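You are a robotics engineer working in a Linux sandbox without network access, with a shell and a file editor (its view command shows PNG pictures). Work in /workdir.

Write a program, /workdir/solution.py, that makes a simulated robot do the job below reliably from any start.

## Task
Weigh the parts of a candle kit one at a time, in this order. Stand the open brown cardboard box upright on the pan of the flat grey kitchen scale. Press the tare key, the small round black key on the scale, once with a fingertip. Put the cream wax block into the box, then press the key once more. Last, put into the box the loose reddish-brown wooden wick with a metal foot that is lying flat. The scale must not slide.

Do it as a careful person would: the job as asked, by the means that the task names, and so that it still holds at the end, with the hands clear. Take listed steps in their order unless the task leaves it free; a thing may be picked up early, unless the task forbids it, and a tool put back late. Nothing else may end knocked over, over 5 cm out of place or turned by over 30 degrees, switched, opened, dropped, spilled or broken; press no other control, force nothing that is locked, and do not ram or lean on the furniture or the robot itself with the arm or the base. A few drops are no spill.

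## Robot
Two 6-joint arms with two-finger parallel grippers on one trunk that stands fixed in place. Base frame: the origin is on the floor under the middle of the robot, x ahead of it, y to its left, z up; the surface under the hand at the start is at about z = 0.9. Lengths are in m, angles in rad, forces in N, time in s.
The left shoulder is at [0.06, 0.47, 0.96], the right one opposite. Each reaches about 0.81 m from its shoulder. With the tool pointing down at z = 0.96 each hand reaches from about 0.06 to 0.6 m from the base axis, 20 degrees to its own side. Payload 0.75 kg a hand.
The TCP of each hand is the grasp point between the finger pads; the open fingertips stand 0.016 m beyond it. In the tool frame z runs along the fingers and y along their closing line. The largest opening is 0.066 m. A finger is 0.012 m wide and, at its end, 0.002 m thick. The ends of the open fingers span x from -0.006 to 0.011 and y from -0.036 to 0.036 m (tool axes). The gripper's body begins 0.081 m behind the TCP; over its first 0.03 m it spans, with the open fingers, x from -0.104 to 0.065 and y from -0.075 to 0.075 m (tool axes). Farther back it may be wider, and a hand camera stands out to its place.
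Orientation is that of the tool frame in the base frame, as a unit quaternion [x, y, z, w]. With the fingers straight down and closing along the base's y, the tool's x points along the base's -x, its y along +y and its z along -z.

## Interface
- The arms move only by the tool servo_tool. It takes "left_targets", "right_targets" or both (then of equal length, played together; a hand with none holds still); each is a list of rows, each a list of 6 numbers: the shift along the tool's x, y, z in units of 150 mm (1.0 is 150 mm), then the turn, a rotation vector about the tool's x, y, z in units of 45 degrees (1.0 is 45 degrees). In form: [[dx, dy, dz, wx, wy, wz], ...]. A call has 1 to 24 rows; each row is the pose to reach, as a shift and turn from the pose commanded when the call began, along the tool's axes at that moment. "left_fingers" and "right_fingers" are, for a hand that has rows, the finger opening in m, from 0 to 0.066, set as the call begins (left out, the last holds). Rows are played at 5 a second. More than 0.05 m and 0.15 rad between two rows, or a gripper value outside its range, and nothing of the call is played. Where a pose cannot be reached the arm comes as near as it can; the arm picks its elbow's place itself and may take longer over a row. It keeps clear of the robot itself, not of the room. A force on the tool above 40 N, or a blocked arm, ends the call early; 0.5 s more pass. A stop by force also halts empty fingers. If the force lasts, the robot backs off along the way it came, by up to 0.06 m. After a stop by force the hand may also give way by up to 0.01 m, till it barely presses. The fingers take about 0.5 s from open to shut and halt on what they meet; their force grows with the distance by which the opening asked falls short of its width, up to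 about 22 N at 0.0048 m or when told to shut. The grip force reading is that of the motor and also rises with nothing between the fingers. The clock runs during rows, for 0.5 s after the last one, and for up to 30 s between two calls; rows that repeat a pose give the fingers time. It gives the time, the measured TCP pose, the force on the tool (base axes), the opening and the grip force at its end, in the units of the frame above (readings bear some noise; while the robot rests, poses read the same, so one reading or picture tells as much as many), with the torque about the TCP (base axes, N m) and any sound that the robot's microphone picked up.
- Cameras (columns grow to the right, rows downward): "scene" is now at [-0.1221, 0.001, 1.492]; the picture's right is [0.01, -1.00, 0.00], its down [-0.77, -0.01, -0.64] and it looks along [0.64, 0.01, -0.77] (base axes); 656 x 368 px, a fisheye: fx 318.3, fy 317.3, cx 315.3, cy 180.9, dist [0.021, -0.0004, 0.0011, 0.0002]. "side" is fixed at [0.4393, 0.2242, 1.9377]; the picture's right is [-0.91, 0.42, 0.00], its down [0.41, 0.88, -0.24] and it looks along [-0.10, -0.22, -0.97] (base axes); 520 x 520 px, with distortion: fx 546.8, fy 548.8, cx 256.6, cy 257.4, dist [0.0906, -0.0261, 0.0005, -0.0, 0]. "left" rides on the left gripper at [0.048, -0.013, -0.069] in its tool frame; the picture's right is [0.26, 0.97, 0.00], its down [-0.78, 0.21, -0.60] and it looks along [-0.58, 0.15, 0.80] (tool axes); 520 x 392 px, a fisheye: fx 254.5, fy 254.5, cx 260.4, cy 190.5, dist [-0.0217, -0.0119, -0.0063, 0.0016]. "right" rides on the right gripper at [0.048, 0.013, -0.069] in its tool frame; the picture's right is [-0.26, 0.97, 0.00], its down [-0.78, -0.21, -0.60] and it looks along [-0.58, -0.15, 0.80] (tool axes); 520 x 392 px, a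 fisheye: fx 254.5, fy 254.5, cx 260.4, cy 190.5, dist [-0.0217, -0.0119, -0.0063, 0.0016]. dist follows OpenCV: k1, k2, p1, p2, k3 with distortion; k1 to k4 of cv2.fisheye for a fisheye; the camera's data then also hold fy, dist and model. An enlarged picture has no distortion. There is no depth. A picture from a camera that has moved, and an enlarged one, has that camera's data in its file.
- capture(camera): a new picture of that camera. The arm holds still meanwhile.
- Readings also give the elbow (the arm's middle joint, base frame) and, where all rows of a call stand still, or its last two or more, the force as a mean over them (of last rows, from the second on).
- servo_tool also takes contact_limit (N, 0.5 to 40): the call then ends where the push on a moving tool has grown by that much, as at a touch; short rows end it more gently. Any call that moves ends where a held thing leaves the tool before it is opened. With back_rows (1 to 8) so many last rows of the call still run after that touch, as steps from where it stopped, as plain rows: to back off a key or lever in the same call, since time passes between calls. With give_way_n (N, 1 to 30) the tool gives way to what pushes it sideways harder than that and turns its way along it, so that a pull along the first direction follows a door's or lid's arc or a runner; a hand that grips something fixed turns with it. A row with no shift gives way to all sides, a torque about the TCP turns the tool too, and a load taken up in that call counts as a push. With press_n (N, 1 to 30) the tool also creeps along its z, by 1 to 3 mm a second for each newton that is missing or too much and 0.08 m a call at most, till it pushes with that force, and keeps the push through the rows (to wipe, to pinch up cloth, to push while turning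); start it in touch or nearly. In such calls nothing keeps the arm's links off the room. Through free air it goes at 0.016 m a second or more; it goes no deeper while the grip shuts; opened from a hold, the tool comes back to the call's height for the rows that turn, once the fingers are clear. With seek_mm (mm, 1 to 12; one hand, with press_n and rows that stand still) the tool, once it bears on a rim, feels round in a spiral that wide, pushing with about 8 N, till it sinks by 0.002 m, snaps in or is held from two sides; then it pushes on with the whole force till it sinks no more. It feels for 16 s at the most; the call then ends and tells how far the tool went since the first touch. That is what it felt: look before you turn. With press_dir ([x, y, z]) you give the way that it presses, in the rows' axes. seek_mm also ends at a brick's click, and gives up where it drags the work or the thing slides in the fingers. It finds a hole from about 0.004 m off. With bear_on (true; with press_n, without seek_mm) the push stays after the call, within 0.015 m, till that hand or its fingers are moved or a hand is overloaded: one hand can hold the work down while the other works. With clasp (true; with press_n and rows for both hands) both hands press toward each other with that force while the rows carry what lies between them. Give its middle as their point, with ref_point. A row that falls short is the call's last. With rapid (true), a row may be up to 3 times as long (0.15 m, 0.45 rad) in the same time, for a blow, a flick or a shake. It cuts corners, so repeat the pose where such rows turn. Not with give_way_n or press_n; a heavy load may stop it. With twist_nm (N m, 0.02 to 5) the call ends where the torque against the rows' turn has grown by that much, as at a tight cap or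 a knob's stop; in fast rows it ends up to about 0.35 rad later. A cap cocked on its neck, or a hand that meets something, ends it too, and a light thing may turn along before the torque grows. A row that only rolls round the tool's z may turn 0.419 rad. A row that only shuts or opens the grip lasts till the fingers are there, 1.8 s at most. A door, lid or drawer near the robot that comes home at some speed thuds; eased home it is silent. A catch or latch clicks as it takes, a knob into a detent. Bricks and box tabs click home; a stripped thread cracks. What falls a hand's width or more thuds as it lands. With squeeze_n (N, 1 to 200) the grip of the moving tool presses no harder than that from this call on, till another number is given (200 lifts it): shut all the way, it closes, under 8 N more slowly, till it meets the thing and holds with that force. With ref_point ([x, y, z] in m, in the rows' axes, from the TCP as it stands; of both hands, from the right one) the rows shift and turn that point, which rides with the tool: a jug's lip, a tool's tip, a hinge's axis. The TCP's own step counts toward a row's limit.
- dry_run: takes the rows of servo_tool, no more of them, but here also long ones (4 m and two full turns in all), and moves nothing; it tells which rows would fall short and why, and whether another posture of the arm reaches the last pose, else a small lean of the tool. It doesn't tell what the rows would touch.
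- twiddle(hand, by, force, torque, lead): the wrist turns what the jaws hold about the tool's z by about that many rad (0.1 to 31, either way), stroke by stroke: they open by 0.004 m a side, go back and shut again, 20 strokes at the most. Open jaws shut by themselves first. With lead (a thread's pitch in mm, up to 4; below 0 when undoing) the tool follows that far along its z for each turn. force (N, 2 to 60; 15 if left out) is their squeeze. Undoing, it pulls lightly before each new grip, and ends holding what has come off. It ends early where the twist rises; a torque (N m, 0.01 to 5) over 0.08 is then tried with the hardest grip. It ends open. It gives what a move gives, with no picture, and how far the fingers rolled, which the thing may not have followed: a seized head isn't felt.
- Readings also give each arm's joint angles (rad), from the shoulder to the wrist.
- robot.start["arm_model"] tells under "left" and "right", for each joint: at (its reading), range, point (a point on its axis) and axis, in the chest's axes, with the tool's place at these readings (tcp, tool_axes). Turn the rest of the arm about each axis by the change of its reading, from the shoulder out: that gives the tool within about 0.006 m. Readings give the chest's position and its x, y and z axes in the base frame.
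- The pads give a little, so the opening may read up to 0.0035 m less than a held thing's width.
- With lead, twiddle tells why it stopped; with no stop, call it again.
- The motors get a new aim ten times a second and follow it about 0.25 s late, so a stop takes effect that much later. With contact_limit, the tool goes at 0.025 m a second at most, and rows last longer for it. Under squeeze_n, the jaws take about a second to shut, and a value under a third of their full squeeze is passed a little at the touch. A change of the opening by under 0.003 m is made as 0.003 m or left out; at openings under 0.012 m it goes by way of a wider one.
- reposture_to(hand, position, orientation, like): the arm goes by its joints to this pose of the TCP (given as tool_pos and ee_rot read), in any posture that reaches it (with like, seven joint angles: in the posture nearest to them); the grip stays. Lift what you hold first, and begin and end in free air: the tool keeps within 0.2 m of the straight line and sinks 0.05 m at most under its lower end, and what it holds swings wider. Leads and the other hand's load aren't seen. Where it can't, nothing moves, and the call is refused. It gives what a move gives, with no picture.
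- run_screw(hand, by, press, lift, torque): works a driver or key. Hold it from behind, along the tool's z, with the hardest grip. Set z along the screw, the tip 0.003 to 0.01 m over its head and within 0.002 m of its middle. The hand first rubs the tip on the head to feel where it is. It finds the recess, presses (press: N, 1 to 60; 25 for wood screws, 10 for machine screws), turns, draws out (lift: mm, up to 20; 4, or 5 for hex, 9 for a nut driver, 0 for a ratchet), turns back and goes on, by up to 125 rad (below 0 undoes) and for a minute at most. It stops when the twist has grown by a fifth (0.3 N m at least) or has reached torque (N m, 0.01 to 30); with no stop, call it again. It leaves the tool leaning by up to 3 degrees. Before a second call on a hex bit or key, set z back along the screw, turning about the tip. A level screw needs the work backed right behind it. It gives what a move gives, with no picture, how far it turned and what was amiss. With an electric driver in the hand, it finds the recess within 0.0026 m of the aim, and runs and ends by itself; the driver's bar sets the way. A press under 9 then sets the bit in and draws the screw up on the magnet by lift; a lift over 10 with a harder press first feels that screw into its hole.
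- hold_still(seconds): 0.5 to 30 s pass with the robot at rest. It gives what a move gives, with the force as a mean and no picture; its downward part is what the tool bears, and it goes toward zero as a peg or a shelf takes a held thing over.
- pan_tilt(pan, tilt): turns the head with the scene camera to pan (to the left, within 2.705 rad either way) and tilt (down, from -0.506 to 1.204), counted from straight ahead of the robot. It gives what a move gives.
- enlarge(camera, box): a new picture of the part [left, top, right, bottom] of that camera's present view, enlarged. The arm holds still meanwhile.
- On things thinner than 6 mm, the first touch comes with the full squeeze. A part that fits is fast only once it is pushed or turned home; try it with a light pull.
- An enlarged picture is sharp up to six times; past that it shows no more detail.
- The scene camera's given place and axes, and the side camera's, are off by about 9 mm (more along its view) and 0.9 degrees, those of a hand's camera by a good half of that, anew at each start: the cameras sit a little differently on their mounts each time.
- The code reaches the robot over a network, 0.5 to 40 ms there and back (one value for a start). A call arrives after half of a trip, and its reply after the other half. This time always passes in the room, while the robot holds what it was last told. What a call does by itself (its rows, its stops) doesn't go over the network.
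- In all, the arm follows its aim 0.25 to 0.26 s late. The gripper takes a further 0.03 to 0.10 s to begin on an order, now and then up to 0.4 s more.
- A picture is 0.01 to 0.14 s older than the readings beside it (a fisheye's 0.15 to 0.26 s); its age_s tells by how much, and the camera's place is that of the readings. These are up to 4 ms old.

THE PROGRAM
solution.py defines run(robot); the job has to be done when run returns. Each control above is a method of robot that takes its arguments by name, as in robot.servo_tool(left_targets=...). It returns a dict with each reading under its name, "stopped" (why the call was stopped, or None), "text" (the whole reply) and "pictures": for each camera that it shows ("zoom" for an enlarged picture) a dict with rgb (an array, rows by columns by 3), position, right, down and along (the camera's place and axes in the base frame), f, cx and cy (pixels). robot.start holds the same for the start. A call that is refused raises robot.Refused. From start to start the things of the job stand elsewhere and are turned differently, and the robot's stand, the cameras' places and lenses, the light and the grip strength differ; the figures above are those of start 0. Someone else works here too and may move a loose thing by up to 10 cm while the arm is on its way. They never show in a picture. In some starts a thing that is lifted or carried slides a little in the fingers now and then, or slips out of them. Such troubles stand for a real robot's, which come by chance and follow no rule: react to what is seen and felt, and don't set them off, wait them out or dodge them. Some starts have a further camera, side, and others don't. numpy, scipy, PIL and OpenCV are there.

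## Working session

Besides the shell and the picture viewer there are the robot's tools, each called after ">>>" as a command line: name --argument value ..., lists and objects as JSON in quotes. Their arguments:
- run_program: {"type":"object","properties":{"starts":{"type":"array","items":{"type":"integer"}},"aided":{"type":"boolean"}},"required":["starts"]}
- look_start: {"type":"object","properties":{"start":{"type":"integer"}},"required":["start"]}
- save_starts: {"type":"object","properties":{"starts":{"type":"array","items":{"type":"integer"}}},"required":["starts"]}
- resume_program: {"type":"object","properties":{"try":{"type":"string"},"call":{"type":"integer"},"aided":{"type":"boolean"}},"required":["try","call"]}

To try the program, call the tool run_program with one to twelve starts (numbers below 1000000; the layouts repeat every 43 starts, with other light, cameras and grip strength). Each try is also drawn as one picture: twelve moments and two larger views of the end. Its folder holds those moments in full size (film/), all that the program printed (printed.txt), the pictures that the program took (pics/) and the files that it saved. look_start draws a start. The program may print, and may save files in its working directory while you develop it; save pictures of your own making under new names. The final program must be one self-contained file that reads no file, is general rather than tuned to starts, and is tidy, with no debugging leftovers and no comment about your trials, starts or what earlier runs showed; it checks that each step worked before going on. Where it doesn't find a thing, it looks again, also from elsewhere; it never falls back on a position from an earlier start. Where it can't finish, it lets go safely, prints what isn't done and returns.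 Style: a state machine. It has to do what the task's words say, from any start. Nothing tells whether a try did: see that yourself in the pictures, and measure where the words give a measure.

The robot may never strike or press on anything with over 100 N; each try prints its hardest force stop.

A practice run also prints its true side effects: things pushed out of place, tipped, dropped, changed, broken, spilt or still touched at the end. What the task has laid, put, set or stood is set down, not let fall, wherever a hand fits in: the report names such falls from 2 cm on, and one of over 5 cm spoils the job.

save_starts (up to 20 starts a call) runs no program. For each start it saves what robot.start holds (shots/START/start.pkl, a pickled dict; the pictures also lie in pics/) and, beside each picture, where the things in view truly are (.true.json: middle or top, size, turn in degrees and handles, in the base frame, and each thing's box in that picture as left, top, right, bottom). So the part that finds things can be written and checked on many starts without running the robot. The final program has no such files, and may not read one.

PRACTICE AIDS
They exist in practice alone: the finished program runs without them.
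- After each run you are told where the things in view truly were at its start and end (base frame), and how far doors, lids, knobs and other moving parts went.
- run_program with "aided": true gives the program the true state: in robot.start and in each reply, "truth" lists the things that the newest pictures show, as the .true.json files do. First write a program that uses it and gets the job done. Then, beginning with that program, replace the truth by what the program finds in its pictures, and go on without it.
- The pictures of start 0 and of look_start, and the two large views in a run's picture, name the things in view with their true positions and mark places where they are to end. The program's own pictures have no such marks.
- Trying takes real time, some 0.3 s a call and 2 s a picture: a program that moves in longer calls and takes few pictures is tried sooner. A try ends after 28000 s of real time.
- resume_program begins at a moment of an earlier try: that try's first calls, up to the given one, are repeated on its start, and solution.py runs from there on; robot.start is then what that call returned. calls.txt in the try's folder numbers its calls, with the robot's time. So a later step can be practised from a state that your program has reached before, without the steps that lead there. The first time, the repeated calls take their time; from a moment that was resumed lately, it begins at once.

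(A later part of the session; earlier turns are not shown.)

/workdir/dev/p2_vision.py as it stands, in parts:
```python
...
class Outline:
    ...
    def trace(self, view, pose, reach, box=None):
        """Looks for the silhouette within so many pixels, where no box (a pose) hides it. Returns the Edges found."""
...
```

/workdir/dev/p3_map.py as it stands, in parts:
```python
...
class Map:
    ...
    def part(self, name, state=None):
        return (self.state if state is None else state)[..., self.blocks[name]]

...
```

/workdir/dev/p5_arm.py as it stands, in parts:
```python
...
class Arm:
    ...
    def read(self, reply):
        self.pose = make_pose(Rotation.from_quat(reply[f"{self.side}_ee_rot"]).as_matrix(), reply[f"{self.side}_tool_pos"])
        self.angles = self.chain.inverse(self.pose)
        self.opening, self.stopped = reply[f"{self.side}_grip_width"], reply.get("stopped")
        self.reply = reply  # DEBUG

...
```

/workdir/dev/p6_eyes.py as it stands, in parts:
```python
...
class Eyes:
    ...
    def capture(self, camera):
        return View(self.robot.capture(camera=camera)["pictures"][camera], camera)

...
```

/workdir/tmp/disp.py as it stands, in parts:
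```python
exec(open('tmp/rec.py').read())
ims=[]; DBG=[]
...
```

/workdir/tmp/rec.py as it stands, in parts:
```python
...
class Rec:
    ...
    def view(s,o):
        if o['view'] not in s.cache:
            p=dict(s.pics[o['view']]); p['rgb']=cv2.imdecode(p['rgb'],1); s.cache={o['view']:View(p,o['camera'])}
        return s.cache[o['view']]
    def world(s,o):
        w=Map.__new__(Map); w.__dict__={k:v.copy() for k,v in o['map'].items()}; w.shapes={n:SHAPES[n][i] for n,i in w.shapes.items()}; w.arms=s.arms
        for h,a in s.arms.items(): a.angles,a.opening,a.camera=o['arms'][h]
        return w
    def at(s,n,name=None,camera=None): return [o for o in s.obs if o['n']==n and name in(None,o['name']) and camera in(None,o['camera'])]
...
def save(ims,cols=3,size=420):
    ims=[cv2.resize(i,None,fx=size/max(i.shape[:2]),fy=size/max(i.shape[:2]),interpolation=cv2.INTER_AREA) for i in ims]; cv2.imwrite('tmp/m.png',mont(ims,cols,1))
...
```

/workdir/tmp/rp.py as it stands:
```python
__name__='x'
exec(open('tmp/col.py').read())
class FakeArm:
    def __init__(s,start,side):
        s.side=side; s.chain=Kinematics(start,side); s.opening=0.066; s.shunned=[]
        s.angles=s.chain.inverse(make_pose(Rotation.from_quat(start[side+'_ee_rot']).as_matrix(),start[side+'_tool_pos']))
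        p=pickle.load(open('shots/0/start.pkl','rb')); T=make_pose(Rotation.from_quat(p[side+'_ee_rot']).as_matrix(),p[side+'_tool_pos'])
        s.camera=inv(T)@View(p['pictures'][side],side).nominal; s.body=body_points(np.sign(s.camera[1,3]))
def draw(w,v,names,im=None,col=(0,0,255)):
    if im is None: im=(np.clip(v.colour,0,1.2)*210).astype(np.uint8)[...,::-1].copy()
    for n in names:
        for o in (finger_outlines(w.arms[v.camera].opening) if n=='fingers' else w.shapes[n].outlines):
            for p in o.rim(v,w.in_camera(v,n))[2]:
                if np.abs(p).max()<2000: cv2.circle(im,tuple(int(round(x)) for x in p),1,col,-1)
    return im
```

View /workdir/tmp/m.png

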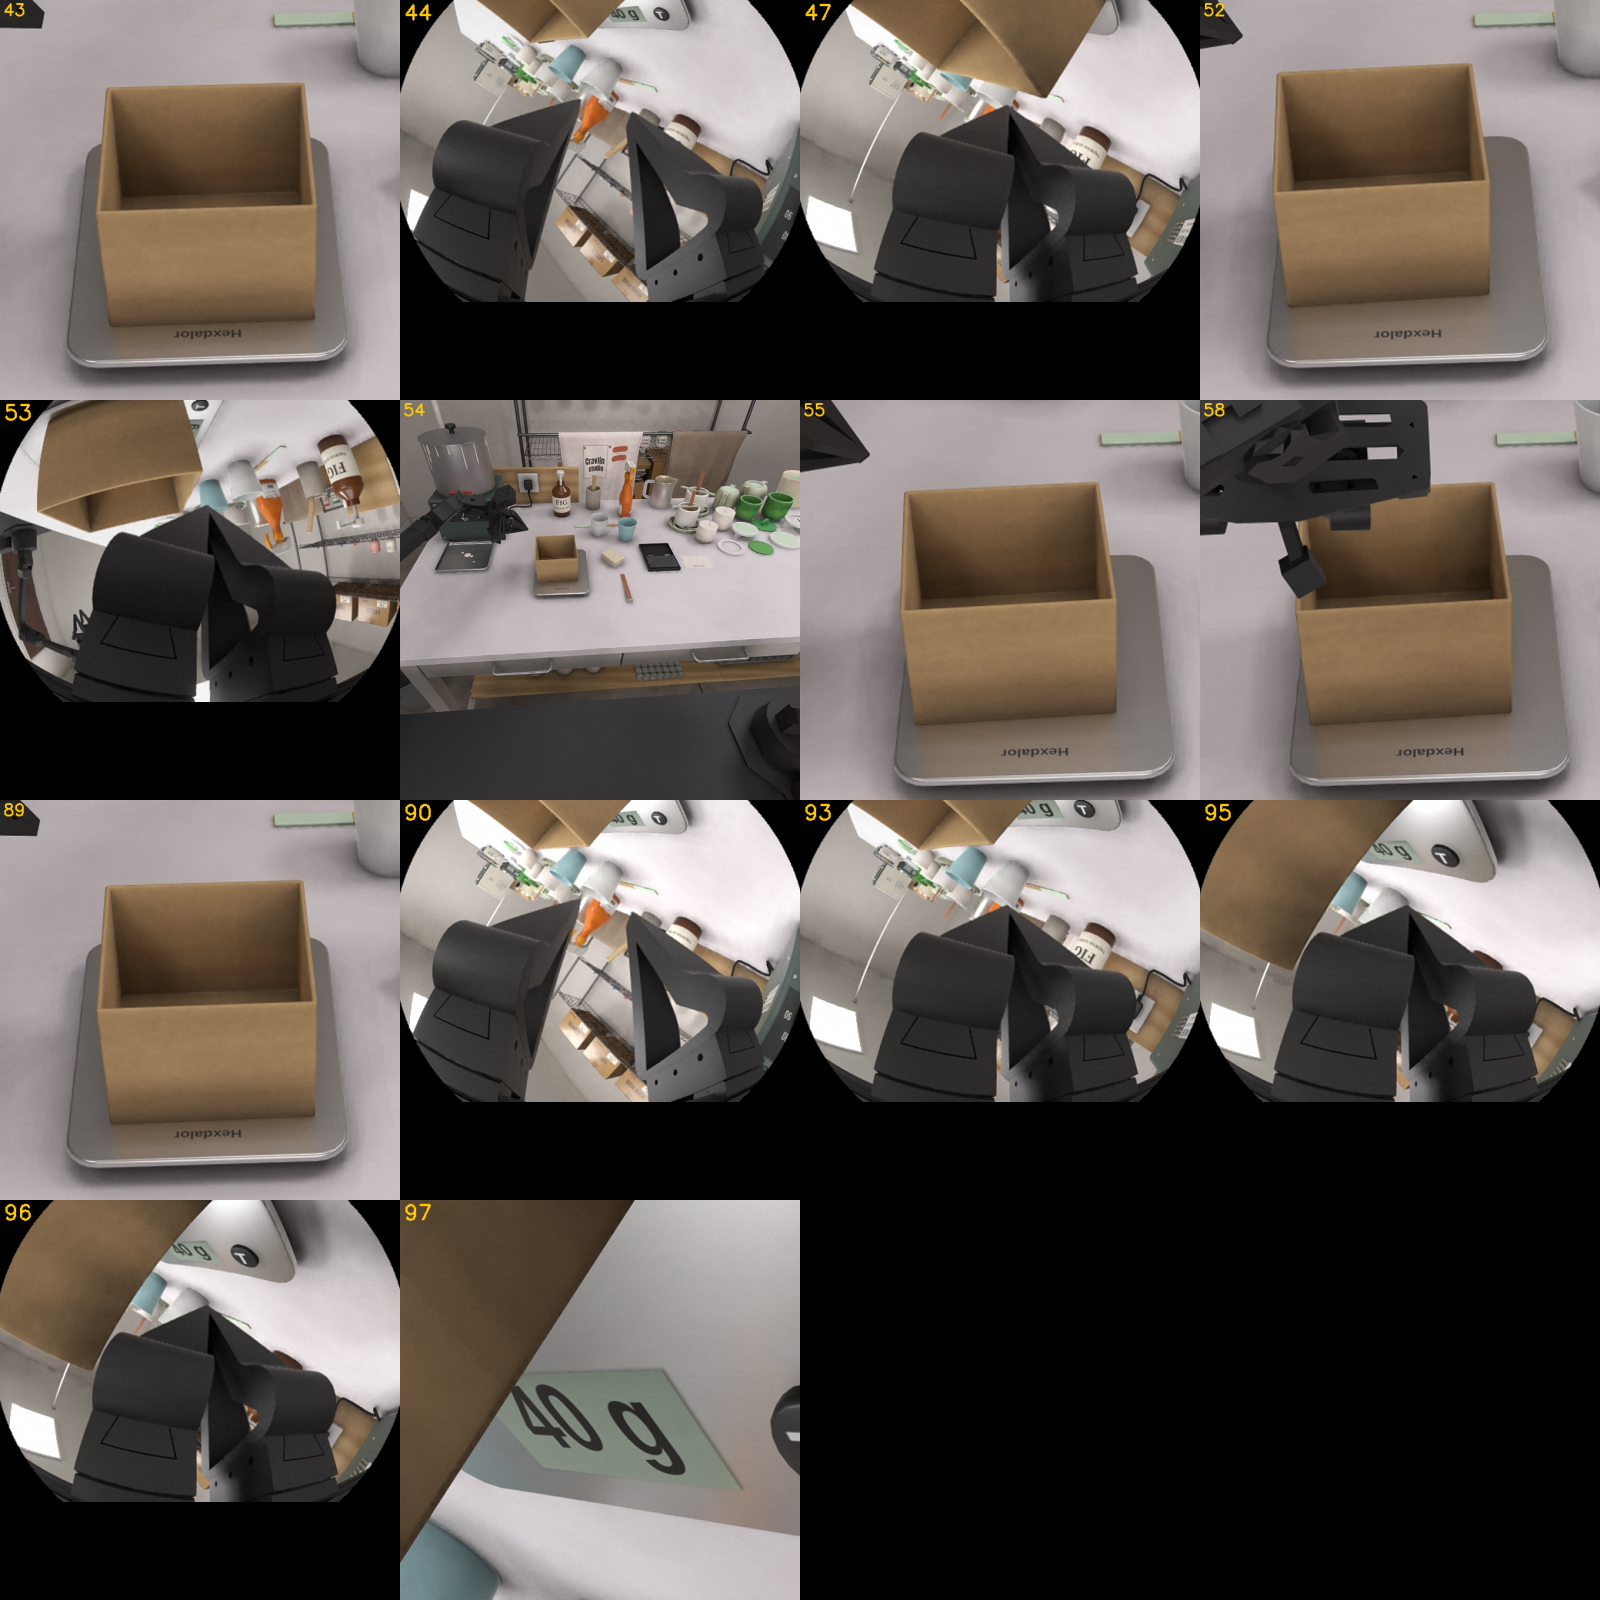

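```bash
cd /workdir; sed -n 52,150p runs/017_start91/trace.txt | cut -c1-220
```

```text
  glide 39 miss [ 0.9  0.7 -1.1] [11.9, -13.5, 7.3]
== CHECK_PLACE box
    #40 scene: box 0.69 e[-12,3,0] |
    #40 left: fingers 0.50 | box 0.45 e[-12,3,0] |
== NEXT_STEP box
  box on pan [9.8 5.6] 0.1586869518217758
== NEXT_STEP key
  box on pan [9.8 5.6] 0.1586869518217758
== AIM_AT_KEY key
  plan right cost 0.1 press tilt 8 -0.252 0.137 -0.607 0.008 0.256
    #44 scene: box 0.70 e[-12,3,0] |
    #44 right: fingers 0.98 | box 0.53 e[-13,2,0] | wick 0.77[[(41,53,53)],14,0.14] e[-14,2,0] |
  refined right cost 0.1 press tilt 7 -0.363 0.128 -0.632 0.02 0.192
    #47 right: wick 0.75 e[-14,2,0] | box 0.00[[(18,27,149)],1,0.24] | wax 0.00[[(0,44,44)],5,4.09] |
  refined right cost 0.1 press tilt 7 -0.359 0.129 -0.631 0.008 0.191
  glide 58 miss [ 0.2 -2.  -2.3] [-1.2, -3.8, -3.2]
    #49 right: wick 0.75 e[-15,2,0] | wax 0.00[[(9,41,50)],11,0.24] |
  display right None
== PRESS_KEY key
  refined right cost 0.1 press tilt 7 -0.365 0.128 -0.631 0.011 0.186
  glide 18 miss [-0.2 -0.7  0. ] [-7.9, -10.3, -5.9]
  glide 19 miss [ 0.6 -0.1  2.2] [2.9, 2.9, 5.9]
  pushed False [  0.8  -0.2 -10.7] [8.4, 9.6, 13.4] 0.0
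  glide 27 miss [-0.8  0.  -3.4] [-6.0, -7.2, -5.8]
  glide 23 miss [-0.2  0.2  0.2] [-8.8, -12.2, -6.5]
  display right None
  glide 60 miss [0.9 1.  2.6] [-11.0, -13.5, -10.6]
    #67 scene: scale 0.97 e[-15,1,0] |
  display scene False
SETBACK the key did not answer 
== RECOVER key
== NEXT_STEP key
  box on pan [10.1  6.2] 0.22694847288067324
== AIM_AT_KEY key
  plan right cost 0.1 press tilt 8 -0.311 0.14 -0.618 0.011 0.166
    #70 scene: box 0.71 e[-13,2,0] |
    #70 right: fingers 0.32 | box 0.00[[(13,32,123)],1,0.85] | box 0.22[[(27,36,125)],13,0.28] e[-13,1,0] |
  refined right cost 0.1 press tilt 8 -0.38 0.134 -0.629 0.013 0.119
    #73 right: wick 0.00[[(41,57,57)],58,0.21] | box 0.00[[(22,34,150)],3,0.54] |
  refined right cost 0.1 press tilt 8 -0.364 0.135 -0.626 0.008 0.127
  glide 60 miss [ 1.2 -0.4 -1.7] [-4.2, -5.1, -4.4]
    #75 right: wick 0.71[[(51,72,72)],30,0.12] e[-14,2,0] |
  display right None
== PRESS_KEY key
  refined right cost 0.1 press tilt 8 -0.421 0.133 -0.635 0.013 0.11
  glide 24 miss [-0.7 -1.1 -2. ] [-3.5, -4.9, -3.2]
  glide 17 miss [-0.9  0.3  1.7] [1.7, 4.0, 6.1]
  pushed False [-0.1  0.8 -9.1] [7.6, 9.6, 17.6] 0.0
  glide 25 miss [-1.1 -2.2 -2.5] [-8.0, -10.8, -7.3]
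  glide 22 miss [ 0.7  1.2 -1.1] [10.2, 13.6, 3.9]
  display right None
  glide 61 miss [1.  0.2 4.6] [-1.5, -2.2, -1.0]
    #93 scene: scale 0.98 e[-15,1,0] |
  display scene False
SETBACK the key did not answer 
== RECOVER key
== NEXT_STEP key
  box on pan [10.1  6.3] 0.2777771021144453
== AIM_AT_KEY key
  plan right cost 0.1 press tilt 8 -0.3 0.147 -0.611 0.014 0.115
    #96 scene: box 0.70 e[-13,1,0] |
    #96 right: fingers 0.62 | box 0.00[[(17,35,124)],2,0.39] | box 0.00[[(25,35,126)],10,0.29] | wick 0.76 e[-14,2,0] |
SETBACK the box is not where it was 
== RECOVER key
== NEXT_STEP key
== SEARCH key
    #99 scene: box 0.84 e[-14,2,0] |
find box scene 0.84 True 1
== NEXT_STEP key
  box on pan [10.   6.6] 0.5906270230798677
== AIM_AT_KEY key
  plan right cost 0.1 press tilt 8 -0.307 0.135 1.988 -0.47 0.087
    #103 scene: box 0.59 e[-14,2,0] |
    #103 right: fingers 0.47 | box 0.00[[(28,52,139)],12,0.09] | box 0.49[[(65,65,132)],26,0.2] e[-13,2,0] | wick 0.00[[(11,13,56)],1,0.08] | scale 0.41 e[-15,2,0] |
  refined right cost 0.2 press tilt 8 -0.275 0.137 1.986 -0.038 0.224
    #106 right: wick 0.38 e[-14,2,0] | box 0.48[[(85,85,178)],27,0.07] e[-13,2,0] | scale 0.86 e[-14,2,0] |
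  refined right cost 0.2 press tilt 8 -0.284 0.139 1.99 -0.111 0.188
  glide 55 miss [-1.7 -0.8  1.4] [-6.9, -8.1, -3.7]
    #108 right: wick 0.32 e[-14,2,0] | box 0.40 e[-13,2,0] | scale 0.85 e[-14,2,0] |
    #110 right: scale 0.47 e[-14,2,0] |
  display right False
== PRESS_KEY key
  refined right cost 0.2 press tilt 8 -0.273 0.141 1.995 -0.164 0.16
  glide 21 miss [-0.5 -0.2  1. ] [-1.7, -2.4, -1.4]
  !! 112  ['heard: click']
  glide 20 miss [0.8 0.4 2.2] [7.3, 10.3, 13.6]
  pushed True [ 0.7  0.3 -0.9] [11.1, 13.3, 16.8] 0.0
  glide 17 miss [-0.4 -0.4 -3.8] [8.2, 10.1, 0.3]
  glide 24 miss [ 0.1  0.9 -2.2] [9.7, 11.7, 4.4]
    #118 right: scale 0.44 e[-14,2,0] |
  display right True
  glide 62 miss [ 0.7 -0.6 -0.4] [-3.9, -5.0, -6.7]
== NEXT_STEP wax
  box on pan [8.9 6.2] 0.9380678389192647
== APPROACH wax
  plan right cost 4.3 take tilt 30 put tilt 30 fall 16 0.216 -0.005 0.016 -0.527 -0.021 -0.007 0.154 0.007 -0.01 0.013 -0.087 0.013 -0.063 -0.312
    #123 scene: wax 1.00 e[-13,1,0] |
    #123 right: fingers 0.94 | wax 1.00[[(60,60,60)],30,0.16] e[-10,-1,0] | wick 0.95[[(53,56,56)],13,0.15] e[-12,0,0] | box 0.26 e[-13,1,0] |
== GRASP wax
```

View /workdir/runs/017_start91/film.png

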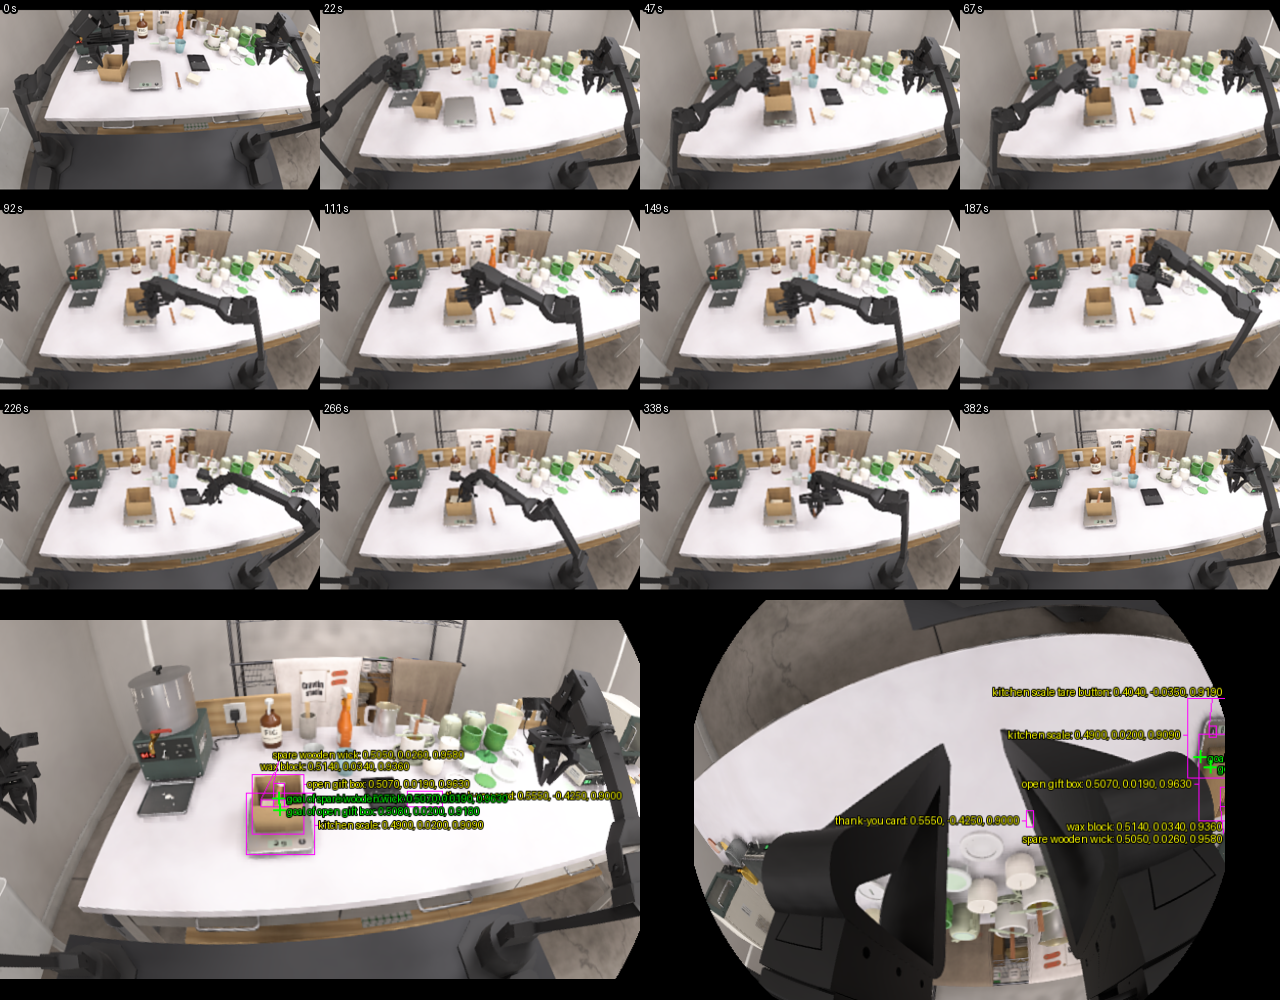

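```bash
cd /workdir; python3 - <<'E'
exec(open('tmp/rec.py').read())
R=Rec('runs/017_start91')
ims=[]
for n in (44,47,49,70,75,103):
    os_=R.at(n,camera='right')
    o=os_[-1]
    w,v=R.world(o),R.view(o)
    im=draw(w,v,['scale','box','wick','wax','fingers'])
    cv2.putText(im,str(n),(5,25),0,0.9,(0,200,255),2); ims.append(im)
    print(n,[(x['name'],round(x['share'],2),x['fit']) for x in os_])
    print('   ',w.part(('right','joints'))*57.3,w.part(('right','base'))*[1000,1000,1000,57,57,57],w.part(('right','mount'))*[1000,1000,1000,57,57,57],w.part(('right','wander'))*[1000,1000,1000,57,57,57])
save(ims,3,520)
E
```

```text
44 [('fingers', 0.98, [[(40, 40, 42), (43, 43, 43)], 6, 0.07]), ('box', 0.53, [[(70, 87, 132)], 6, 0.2]), ('wick', 0.77, [[(41, 53, 53)], 14, 0.14]), ('scale', 0.0, []), ('wax', 0.0, [])]
    [ 0.44  0.97 -0.61 -4.02 -0.57 -3.28] [ 3.45  3.76  2.03 -0.44 -0.01  0.15] [-6.62  3.75 -3.39  0.06 -0.3   0.07] [-0.47  0.23 -0.1   0.1   0.08 -0.04]
47 [('wick', 0.75, [[(46, 61, 61)], 1, 0.1]), ('box', 0.0, [[(18, 27, 149)], 1, 0.24]), ('scale', 0.0, []), ('wax', 0.0, [[(0, 44, 44)], 5, 4.09])]
    [ 0.4   0.91 -0.37 -3.87 -0.7  -3.17] [ 3.47  3.59  2.5  -0.54 -0.19  0.14] [-6.62  3.72 -3.41  0.03 -0.3   0.07] [-0.33  0.03 -0.2   0.12  0.04 -0.01]
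49 [('wick', 0.75, [[(55, 72, 73)], 1, 0.15]), ('scale', 0.0, []), ('box', 0.0, []), ('wax', 0.0, [[(9, 41, 50)], 11, 0.24])]
    [ 0.4   0.95 -0.56 -3.85 -0.49 -3.11] [ 3.71  3.99  2.42 -0.59 -0.22  0.14] [-6.58  3.72 -3.41  0.03 -0.32  0.06] [-0.33  0.12 -0.2   0.13  0.02  0.01]
70 [('fingers', 0.32, [[(25, 26, 39)], 2, 0.12]), ('box', 0.0, [[(13, 32, 123)], 1, 0.85]), ('box', 0.22, [[(27, 36, 125)], 13, 0.28]), ('wick', 0.0, []), ('scale', 0.0, []), ('wax', 0.0, [])]
    [ 0.38  1.   -0.53 -3.76 -0.58 -3.4 ] [ 3.87  4.28  2.85 -0.7  -0.34  0.13] [-7.21  3.7  -3.31  0.06 -0.21  0.09] [-5.18  7.55  2.8  -1.1  -0.08 -4.25]
75 [('wick', 0.71, [[(51, 72, 72)], 30, 0.12]), ('scale', 0.0, []), ('box', 0.0, []), ('wax', 0.0, [])]
    [-0.44  0.92  0.13 -2.03 -0.91 -3.86] [ 3.96  4.96  5.51 -1.38 -1.41 -0.1 ] [-7.14  3.63 -3.33 -0.01 -0.25  0.08] [-1.14  4.16 -1.75  0.29 -0.12 -1.84]
103 [('fingers', 0.47, [[(19, 20, 40), (17, 18, 37)], 3, 0.13]), ('box', 0.0, [[(28, 52, 139)], 12, 0.09]), ('box', 0.49, [[(65, 65, 132)], 26, 0.2]), ('wick', 0.0, [[(11, 13, 56)], 1, 0.08]), ('scale', 0.41, [[(31, 37, 38)], 2, 0.17]), ('wax', 0.0, [])]
    [-0.27  0.69  0.14 -2.47 -0.97 -3.73] [ 2.86  4.11  4.7  -1.44 -1.54  0.03] [-6.84  3.11 -2.77  0.15 -0.31  0.14] [-20.33   6.15 -11.34   0.51  -0.67   0.71]
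```

View /workdir/tmp/m.png

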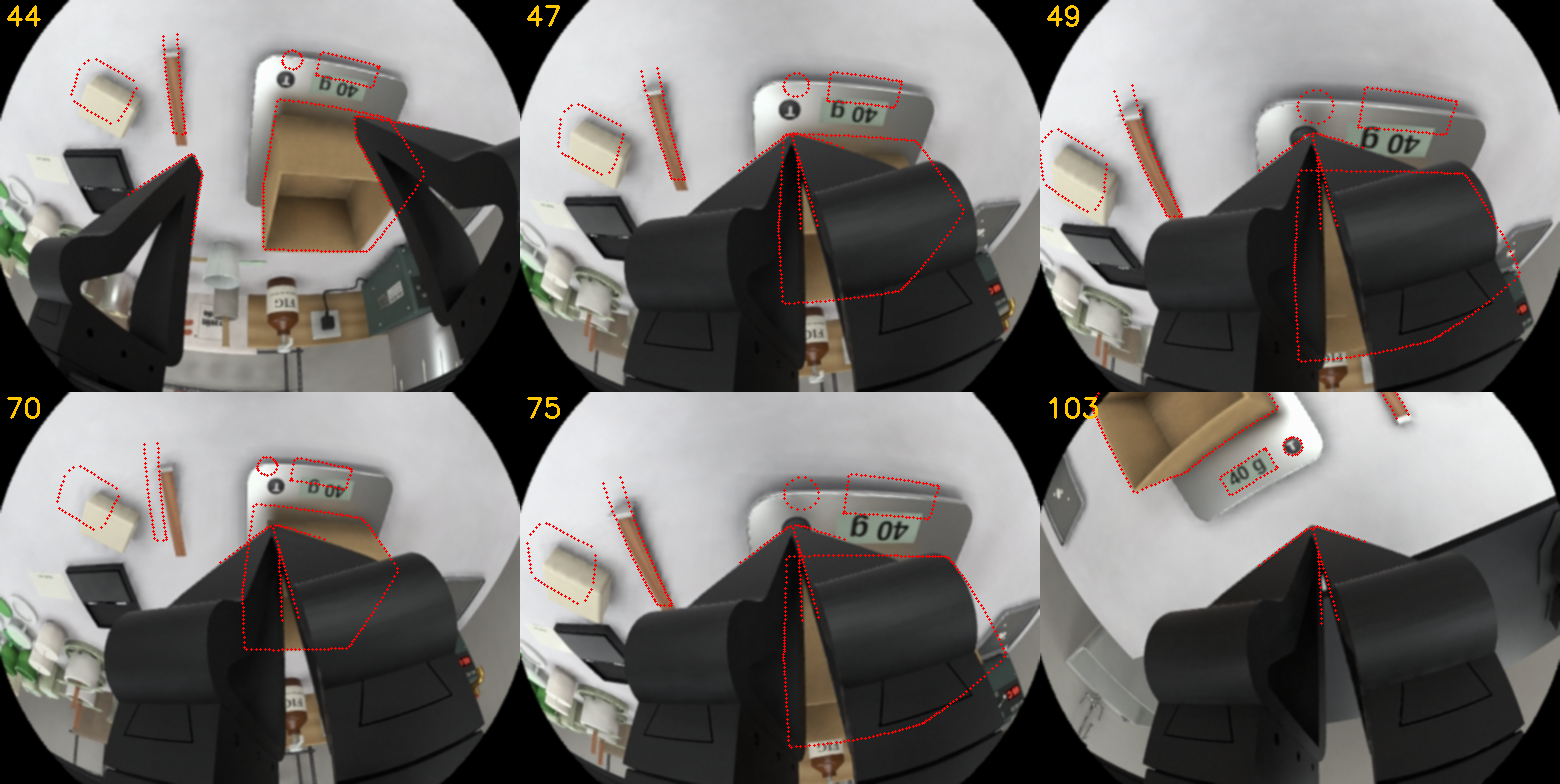

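```bash
cd /workdir; grep -n "== APPROACH wax" runs/017_start123/trace.txt | head -2; awk 'NR>=84 && NR<=175' runs/017_start123/trace.txt | cut -c1-230 | grep -v "^  glide" | head -70
```

```text
84:== APPROACH wax
== APPROACH wax
  direct right cost 27.1 take tilt 52 put tilt 29 fall 16 1.843 0.022 0.018 0.884 0.211 -0.35 -0.053 0.007 -0.02 0. -3.021 -0.463 -0.053 -0.315 onward 5.4
  plan right cost 24.0 take tilt 51 put tilt 50 RELAY 1.879 0.011 0.018 0.876 0.22 -0.35 -0.007 0.542 -0.55 0. 3.269 -0.021 -0.012 0.003
    #65 scene: wax 1.00 e[13,-2,0] |
    #65 right: fingers 0.93 | wax 0.83 e[13,-3,0] | wick 0.63 e[10,0,0] | box 0.28[[(22,32,80)],22,0.65] e[12,0,0] |
== GRASP wax
  refined right cost 21.4 take tilt 51 put tilt 49 RELAY 1.786 0.011 0.018 0.871 0.201 -0.35 -0.092 0.536 -0.549 0. 3.1 -0.024 -0.011 0.
    #68 scene: wax 0.86 e[13,-2,0] |
    #68 right: fingers 0.98 | wax 0.77 e[12,-2,0] | wick 0.29 e[9,0,0] | box 0.00[[(14,16,87)],1,0.06] |
  refined right cost 20.2 take tilt 50 put tilt 49 RELAY 1.649 0.008 0.018 0.847 0.201 -0.35 -0.078 0.531 -0.535 0. 3.262 -0.013 -0.007 -0.037
  !! 69 stopped in row 7 (right hand): the force on the tool passed its limit at 40 N (the readings are from after the []
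  !! 70 stopped in row 8 (right hand): the force on the tool passed its limit at 40 N (the readings are from after the []
  width 0.0533 30.1
  !! 77 stopped in row 9 (right hand): the force on the tool passed its limit at 40 N (the readings are from after the []
  !! 78 stopped in row 7 (right hand): the force on the tool passed its limit at 40 N (the readings are from after the []
== CARRY wax
  MOVED 80 wax block [-10.   5.  41.] tilt 0
    #81 right: wick 0.32 e[9,0,0] | box 0.00[[(13,15,89)],1,0.07] | wax 0.82 e[11,-2,2] tilt 1/0 |
    #81 scene: wax 0.68 e[10,-2,1] tilt 0/0 |
  held True 0.0529
  plan right cost 1.2 put tilt 49 0.539 -0.55 0. -3.198 -0.008 -0.003 -0.
  !! 82 stopped in row 12 (right hand): the held thing left the tool; the commanded pose is now the measured one []
SETBACK the right arm was stopped (stopped in row 12 (right hand): the held thing left the tool; the commanded pose is now the measured one) 
== RECOVER wax
== NEXT_STEP wax
== SEARCH wax
  MOVED 85 wax block [ -33. -125.  -27.] tilt 0
    #86 scene: wax 0.00[[(16,30,109)],2,0.15] |
    #87 scene: wax 0.00[[(16,31,101)],0,0.12] |
find wax scene 0.6 False 2
    #88 scene: wax 0.00[[(16,31,108)],1,0.14] |
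    #89 scene: wax 0.00[[(17,60,101)],1,0.17] |
find wax scene 0.6 False 2
  plan right cost 0.7 look tilt 36 0.017 0.194 1.731 0.26
    #92 right: box 0.74 e[12,-1,0] | scale 0.38 e[11,0,0] |
  in_box wax right 0
find wax right 0.6 False 0
find wax right 0.6 False 0
    #94 scene: wax 0.00[[(17,38,109)],2,0.12] |
    #95 scene: wax 0.00[[(16,36,102)],0,0.14] |
find wax scene 0.6 False 2
    #96 scene: wax 0.00[[(16,36,108)],1,0.19] |
    #97 scene: wax 0.00[[(16,55,102)],0,0.07] |
find wax scene 0.6 False 2
find wax scene 0.6 False 0
find wax scene 0.6 False 0
    #100 scene: wax 0.00[[(16,124,128)],3,1.46] |
    #101 scene: wax 0.00[[(18,128,128)],2,0.57] |
find wax scene 0.6 False 2
    #102 scene: wax 0.00[[(24,122,140)],9,0.17] |
    #103 scene: wax 0.00[[(22,125,125)],4,0.68] |
find wax scene 0.6 False 2
    #105 scene: wax 0.00[[(16,44,102)],0,0.15] |
    #106 scene: wax 0.00[[(17,35,109)],2,0.13] |
find wax scene 0.6 False 2
    #107 scene: wax 0.00[[(16,44,102)],0,0.07] |
    #108 scene: wax 0.00[[(16,36,108)],0,0.11] |
find wax scene 0.6 False 2
  plan right cost 0.0 look tilt 25 0.103 0.012 3.193 0.277
    #110 right: wick 0.96 e[10,0,0] | box 0.32 e[12,0,0] |
  in_box wax right 0
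find wax right 0.6 False 0
find wax right 0.6 False 0
  plan left cost 0.3 look tilt 31 -0.032 0.103 1.28 0.265
    #114 left: box 0.85 e[11,0,0] | scale 0.46 e[10,0,0] |
  in_box wax left 0
find wax left 0.6 False 0
find wax left 0.6 False 0
  plan left cost 0.0 look tilt 25 -0.112 0.012 -0.093 0.277
    #116 left: box 0.27 e[11,0,0] |
```

View /workdir/runs/017_start123/film.png

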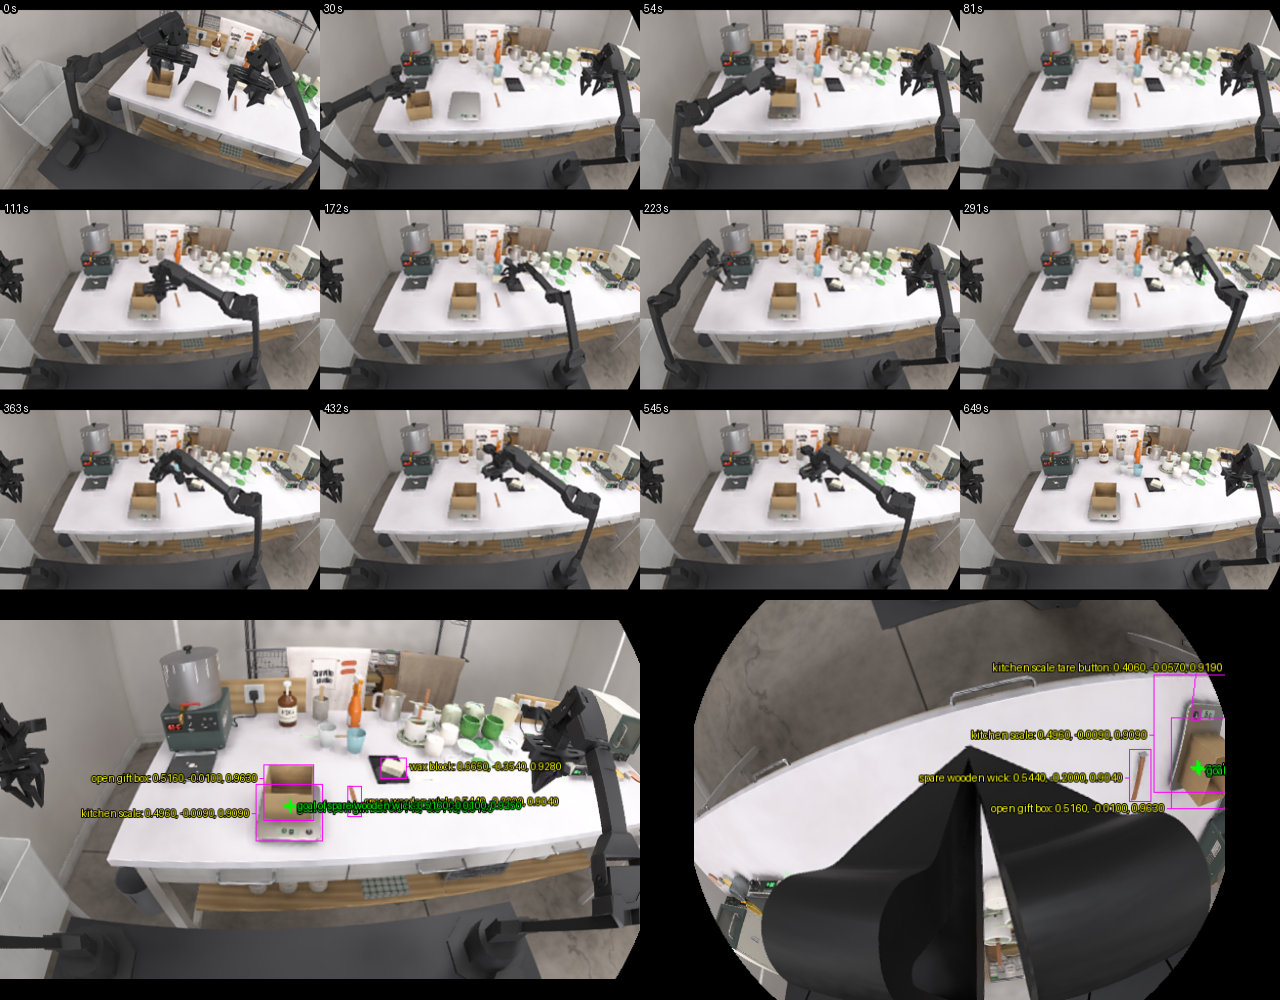

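```bash
cd /workdir; cat > tmp/looks.py <<'E'
# per state, which things the looks fit
import sys,re,collections
rows=collections.defaultdict(list)
for run in sys.argv[1:]:
    state='';k=0
    for l in open(run+'/trace.txt'):
        if l.startswith('=='): state=l[3:].strip(); k=collections.Counter()
        m=re.match(r'    #(\d+) (\w+):(.*)',l)
        if m:
            cam='head' if m[2]=='scene' else 'hand'; k[cam]+=1
            fit=''.join(sorted({dict(box='B',scale='S',wax='X',wick='K',fingers='f')[n] for n,s in re.findall(r'(box|scale|wax|wick|fingers) (\d\.\d\d)',m[3]) if float(s)>0}))
            rows[state,cam,k[cam]].append(fit or '-')
for k in sorted(rows):
    if len(rows[k])>3: print(k,' '.join(rows[k]))
E
python3 tmp/looks.py runs/016_* runs/017_* | grep -v SEARCH; grep -n "left the tool" -B6 -A12 runs/017_start128/trace.txt | cut -c1-170
```

```text
('AIM_AT_KEY key', 'hand', 1) BSf BSXf Sf BSf BSf BSXf BSf BKSf BKSXf BKSf BKSXf BKSf BKSXf BKSf BSf Bf BSf BSf BSf BSf BSf BKf Bf Kf BSf BKSXf BSf Bf BKXf BKSXf
('AIM_AT_KEY key', 'hand', 2) S S BS BS BSX BS KSX KS BKS BKS BKS BKS BKS - BS BS BS BS BS K - BKS BKS BSX BS K KS
('AIM_AT_KEY key', 'hand', 3) S S BS BS BSX BS KS KS KS KS BKS BKS KS BS BS BS S S K K BKS KS BSX BS KS KS
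('AIM_AT_KEY key', 'hand', 4) S S S S - S S S S S S S S S S S S S S S S S
('AIM_AT_KEY key', 'head', 1) B B B B B B B B B B B B B B B B B B B B B B B B B B B B B B
('APPROACH box', 'hand', 1) BSf BKXf BSf BSf Bf BSf Bf Bf Bf Bf Bf Bf BSXf
('APPROACH box', 'head', 1) B B B B B B B B B B B B B
('APPROACH wax', 'hand', 1) BXf SXf BKXf BXf BKXf BXf SXf BKXf KXf BKXf BKSXf BKXf BSXf BKXf KSXf KSXf BKXf BKXf BXf
('APPROACH wax', 'head', 1) X X X X X X X X X X X X X X X X X X X
('APPROACH wick', 'hand', 1) Kf BKf Kf Kf KSf BKSf BKSf BKf BKXf BKSf KXf BKSf
('APPROACH wick', 'head', 1) K K K K K K K K K K K K
('CARRY box', 'hand', 1) - BX B - BS - - - - B B -
('CARRY box', 'hand', 2) BK B - BKS - B B - B B B
('CARRY box', 'head', 1) B B B B B B B B B B B - B
('CARRY box', 'head', 2) B B B B B B B B B B B B B
('CARRY wax', 'hand', 1) X X BKX BX BKX BSX X BX X KX KSX KX X BKX KSX K BX KX BX
('CARRY wax', 'hand', 2) BX - BX BKX BX BKX X K BKX KSX BX BX BX BKSX X BKX BX
('CARRY wax', 'head', 1) X X X X X X X X X X X X X X X X X X X
('CARRY wax', 'head', 2) X - X X X X X X X X X X X X X
('CARRY wick', 'hand', 1) K K K K KS KS BKS K K KS K BKS
('CARRY wick', 'hand', 2) BK K KS BK BK BK BK BK BKX BK BK BK
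('CARRY wick', 'head', 1) - K K K K - K - - - - -
('CARRY wick', 'head', 2) - - K K K K K K K
('CHECK_PLACE box', 'hand', 1) BSf BKf BKf Bf BKf BSf Bf Bf Bf Bf Bf BSf Bf
('CHECK_PLACE box', 'head', 1) - B B B B B B B B B B B B
('CHECK_PLACE wax', 'hand', 1) BXf BX BXf BKX Xf BKX Xf BX BKX KSXf BX Xf BX BKSX X BX BX
('CHECK_PLACE wax', 'head', 1) X SX X BX X BX X BSX BSX X BSX X BX BX BSX BX BSX
('CHECK_PLACE wax', 'head', 2) S S S S S S
('CHECK_PLACE wick', 'hand', 1) B Kf BSX B B B B B B BKSX BKSX B
('CHECK_PLACE wick', 'head', 1) SX K BKX BK BKSX BKSX BKS B BKX BKSX BKX BKSX
('CHECK_PLACE wick', 'head', 2) S S S S S
('FINISH []', 'head', 1) B B B B B B B B B B B
('GRASP box', 'hand', 1) Bf BXf BSf BXf Bf BKSf Bf Bf Bf Bf Bf Bf BXf
('GRASP box', 'head', 1) B B B B B B B B B B B B B
('GRASP wax', 'hand', 1) Xf SXf KXf BXf BKXf BXf Xf BXf Xf KXf KSXf KXf Xf BXf KXf KSXf KXf KXf Xf
('GRASP wax', 'head', 1) X X X X X X X X X X X X X X X X X X X
('GRASP wick', 'hand', 1) Kf Kf Kf Kf KSf KSf BKSf Kf Kf KSf Kf BKSf
('GRASP wick', 'head', 1) K K K K K K K K K K K K
('PRESS_KEY key', 'hand', 1) S S S S S S S S S S S S S S S S S S S S S
('PRESS_KEY key', 'head', 1) S S S S S
('SET_DOWN box', 'hand', 1) - BK B K BKS - B B - B B -
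('SET_DOWN box', 'head', 1) B B B B B B B B B B B B B
('SET_DOWN wax', 'hand', 1) BX B BX BKX X BKX X - BKX KSX BKX X B BKSX BX BX BX
('SET_DOWN wax', 'head', 1) X X X X X X X X X X X X X X X X
('SET_DOWN wick', 'hand', 1) BK K BKS BK BK BK BK BK BK BK BK BK
('SET_DOWN wick', 'head', 1) K K - K K K K K K K K
('SURVEY box', 'head', 1) S S S S S S S S S S S S
('SURVEY box', 'head', 2) B B B B B B B B B B B B
('SURVEY box', 'head', 3) X X X X X X X X X X X X
('SURVEY box', 'head', 4) K K K K K K K K K K K K
99-== CARRY wax
100-  MOVED 75 wax block [-2.  0. 45.] tilt 0
101-    #76 right: wick 0.68 e[11,-6,0] | scale 0.20 e[12,-6,0] | wax 0.59 e[11,-6,1] tilt 0/0 |
102-    #76 scene: wax 0.47 e[11,-6,0] tilt 1/0 |
103-  held True 0.0493
104-  plan right cost 1.4 put tilt 30 fall 9 0.001 0. 0. -3.131 0.288 0. -0.253
105:  !! 77 stopped in row 6 (right hand): the held thing left the tool; the commanded pose is now the measured one []
106:SETBACK the right arm was stopped (stopped in row 6 (right hand): the held thing left the tool; the commanded pose is now the measured one) 
107-== RECOVER wax
108-== NEXT_STEP wax
109-== SEARCH wax
110-  MOVED 80 wax block [  6.  -1. -45.] tilt 0
111-    #81 scene: wax 0.81 e[11,-6,0] |
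112-find wax scene 0.81 True 3
113-== NEXT_STEP wax
114-  box on pan [5.8 5.1] 0.9508698501987135
115-== APPROACH wax
116-  plan right cost 3.8 take tilt 5 put tilt 32 fall 15 1.216 0.012 0.015 -0.096 0.003 0.004 -0.16 0.005 0.004 0.001 0.064 -0.456 0.002 0.312
117-    #85 scene: wax 0.81 e[11,-6,0] |
118-    #85 right: fingers 1.00 | wax 1.00 e[11,-6,0] | wick 0.97 e[11,-6,0] | box 0.00[[(14,15,118)],1,0.2] | scale 0.46 e[12,-6,0] |
```

```bash
cd /workdir; grep -n -A22 "== CARRY wax" runs/017_start91/trace.txt | cut -c1-150 | head -30; cat > solution.py <<'E'
def run(robot):
    robot.servo_tool(right_targets=[[0]*6]*6, right_fingers=0.066)
    robot.hold_still(seconds=1)
    robot.capture(camera="right")
E
```

```text
161:== CARRY wax
162-  MOVED 133 wax block [-1.  1. 48.] tilt 0
163-    #134 right: wick 0.00[[(18,66,74)],0,0.06] | box 0.29 e[-13,1,0] | wax 0.83 e[-9,0,0] tilt 1/0 |
164-    #134 scene: wax 0.54 e[-9,0,0] tilt 1/0 |
165-  held True 0.0493
166-  plan right cost 5.4 put tilt 33 fall 18 0.013 -0.009 0.015 -0.099 0.02 -0.048 -0.401
167-  MOVED 136 wax block [ 51. 217.  82.] tilt 3
168-    #137 right: box 0.00[[(47,76,192)],20,0.06] | wax 0.86 e[2,0,0] tilt 3/3 |
169-    #137 scene: wax 0.70[[(98,101,140)],21,0.09] e[-3,2,-6] tilt 4/3 |
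170-  held True 0.0493
171-== SET_DOWN wax
172-  refined right cost 6.5 put tilt 33 fall 18 0.014 -0.009 0.016 -0.129 -0.01 -0.046 -0.426
173-  glide 13 miss [ 1.  -0.  -4.3] [19.7, 15.0, 8.4]
174-  glide 20 miss [-0.1 -0.2  2.5] [14.2, 10.6, 6.4]
175-  MOVED 140 wax block [ 11.  20. -19.] tilt 2
176-    #141 right: box 0.23 e[-13,2,0] | wax 0.85 e[-5,4,-3] tilt 2/2 |
177-    #141 scene: wax 0.71[[(98,98,138)],25,0.1] e[-8,2,-3] tilt 2/2 |
178-  held True 0.0493
179-  refined right cost 7.4 put tilt 35 fall 20 0.014 -0.009 0.016 -0.122 -0.02 -0.043 -0.427
180-  glide 28 miss [-1.8 -1.1 -1.9] [-17.9, -14.1, -10.1]
181-  glide 20 miss [ 0.2  1.  -0.8] [15.6, 12.0, 4.2]
182-  glide 15 miss [-0.3  0.7 -2.8] [6.0, 7.0, -0.6]
183-  glide 7 miss [ 0.8  0.2 -2.6] [22.7, 17.7, 5.0]
```

>>> resume_program --try "runs/017_start91" --call 137

```text
start 91: the program ran to its end; ended at 254 s after 3 calls; force stops 0; side effects: wax block was dropped, not set down; picture: runs/018_start91/film.png
truly, at the start (base frame, m): open gift box middle [0.516, 0.192, 0.945], turned -100.0 degrees; kitchen scale pan top [0.508, 0.02, 0.918], turned -90.0 degrees; kitchen scale tare button middle [0.404, -0.035, 0.919], slid to -0.0 (shut 0.0, open 0.002); wax block middle [0.44, -0.233, 0.914], turned -125.0 degrees; spare wooden wick middle [0.444, -0.15, 0.904], turned -90.0 degrees; kitchen scale middle [0.49, 0.02, 0.909], turned -90.0 degrees; thank-you card middle [0.555, -0.425, 0.9], turned -96.0 degrees; ink pad middle [0.549, -0.295, 0.907], turned -90.0 degrees; mould drawer middle [0.453, -0.41, 0.775], slid to 0.0 (shut 0.0, open 0.36); small flat lid mould middle [0.623, -0.58, 0.905], turned -90.0 degrees; wick drawer middle [0.453, 0.17, 0.775],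 slid to 0.0 (shut 0.0, open 0.36); small candle middle [0.688, -0.503, 0.933], turned 10.0 degrees; ink pad lid middle [0.622, -0.295, 0.903], turned to 180.0 degrees (shut 0.0, open 180.0)
truly, at the end (base frame, m): open gift box middle [0.508, 0.018, 0.963], turned -90.0 degrees; kitchen scale pan top [0.508, 0.02, 0.918], turned -90.0 degrees; kitchen scale tare button middle [0.404, -0.035, 0.919], slid to -0.0 (shut 0.0, open 0.002); wax block middle [0.504, -0.015, 0.957], turned -97.0 degrees; spare wooden wick middle [0.444, -0.15, 0.904], turned -90.0 degrees; kitchen scale middle [0.49, 0.02, 0.909], turned -90.0 degrees; mixing cup middle [0.75, -0.1, 0.938], turned -90.0 degrees; mixing cup middle [0.71, -0.2, 0.938], turned -90.0 degrees; ink pad middle [0.549, -0.295, 0.907], turned -90.0 degrees; ink pad lid middle [0.622, -0.295, 0.903], turned to 180.0 degrees (shut 0.0, open 180.0); wick drawer middle [0.453, 0.17, 0.775], slid to 0.0 (shut 0.0, open 0.36); stirring stick middle [0.81, -0.11, 0.901], turned 0.0 degrees; melter heat dial middle [0.712, 0.316, 1.015], turned to 0.0 degrees (shut 0.0, open 180.0); fragrance pump middle [0.907, 0.04, 1.074], slid to -0.0 (shut 0.0, open 0.013); wax tap middle [0.67, 0.358, 1.118], turned to 0.0 degrees (shut 0.0, open 90.0); thank-you card middle [0.555, -0.425, 0.9], turned -96.0 degrees
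truly, parts that move: kitchen scale tare button slides from 0 (shut) to 2 (open) mm: -0 at the start, -0 to 2 on the way, -0 at the end; mould drawer slides from 0 (shut) to 360 (open) mm: 0 at the start, 0 to 0 on the way, 0 at the end; wick drawer slides from 0 (shut) to 360 (open) mm: 0 at the start, 0 to 0 on the way, 0 at the end; ink pad lid turns from 0 (shut) to 180 (open) degrees: 180 at the start, 180 to 180 on the way, 180 at the end; wax tap turns from 0 (shut) to 90 (open) degrees: 0 at the start, 0 to 0 on the way, 0 at the end; melter heat dial turns from 0 (shut) to 180 (open) degrees: 0 at the start, 0 to 0 on the way, 0 at the end; fragrance pump slides from 0 (shut) to 13 (open) mm: -0 at the start, -0 to -0 on the way, -0 at the end; small spray bottle trigger turns from 0 (shut) to 20 (open) degrees: -0 at the start, -0 to -0 on the way, -0 at the end
```

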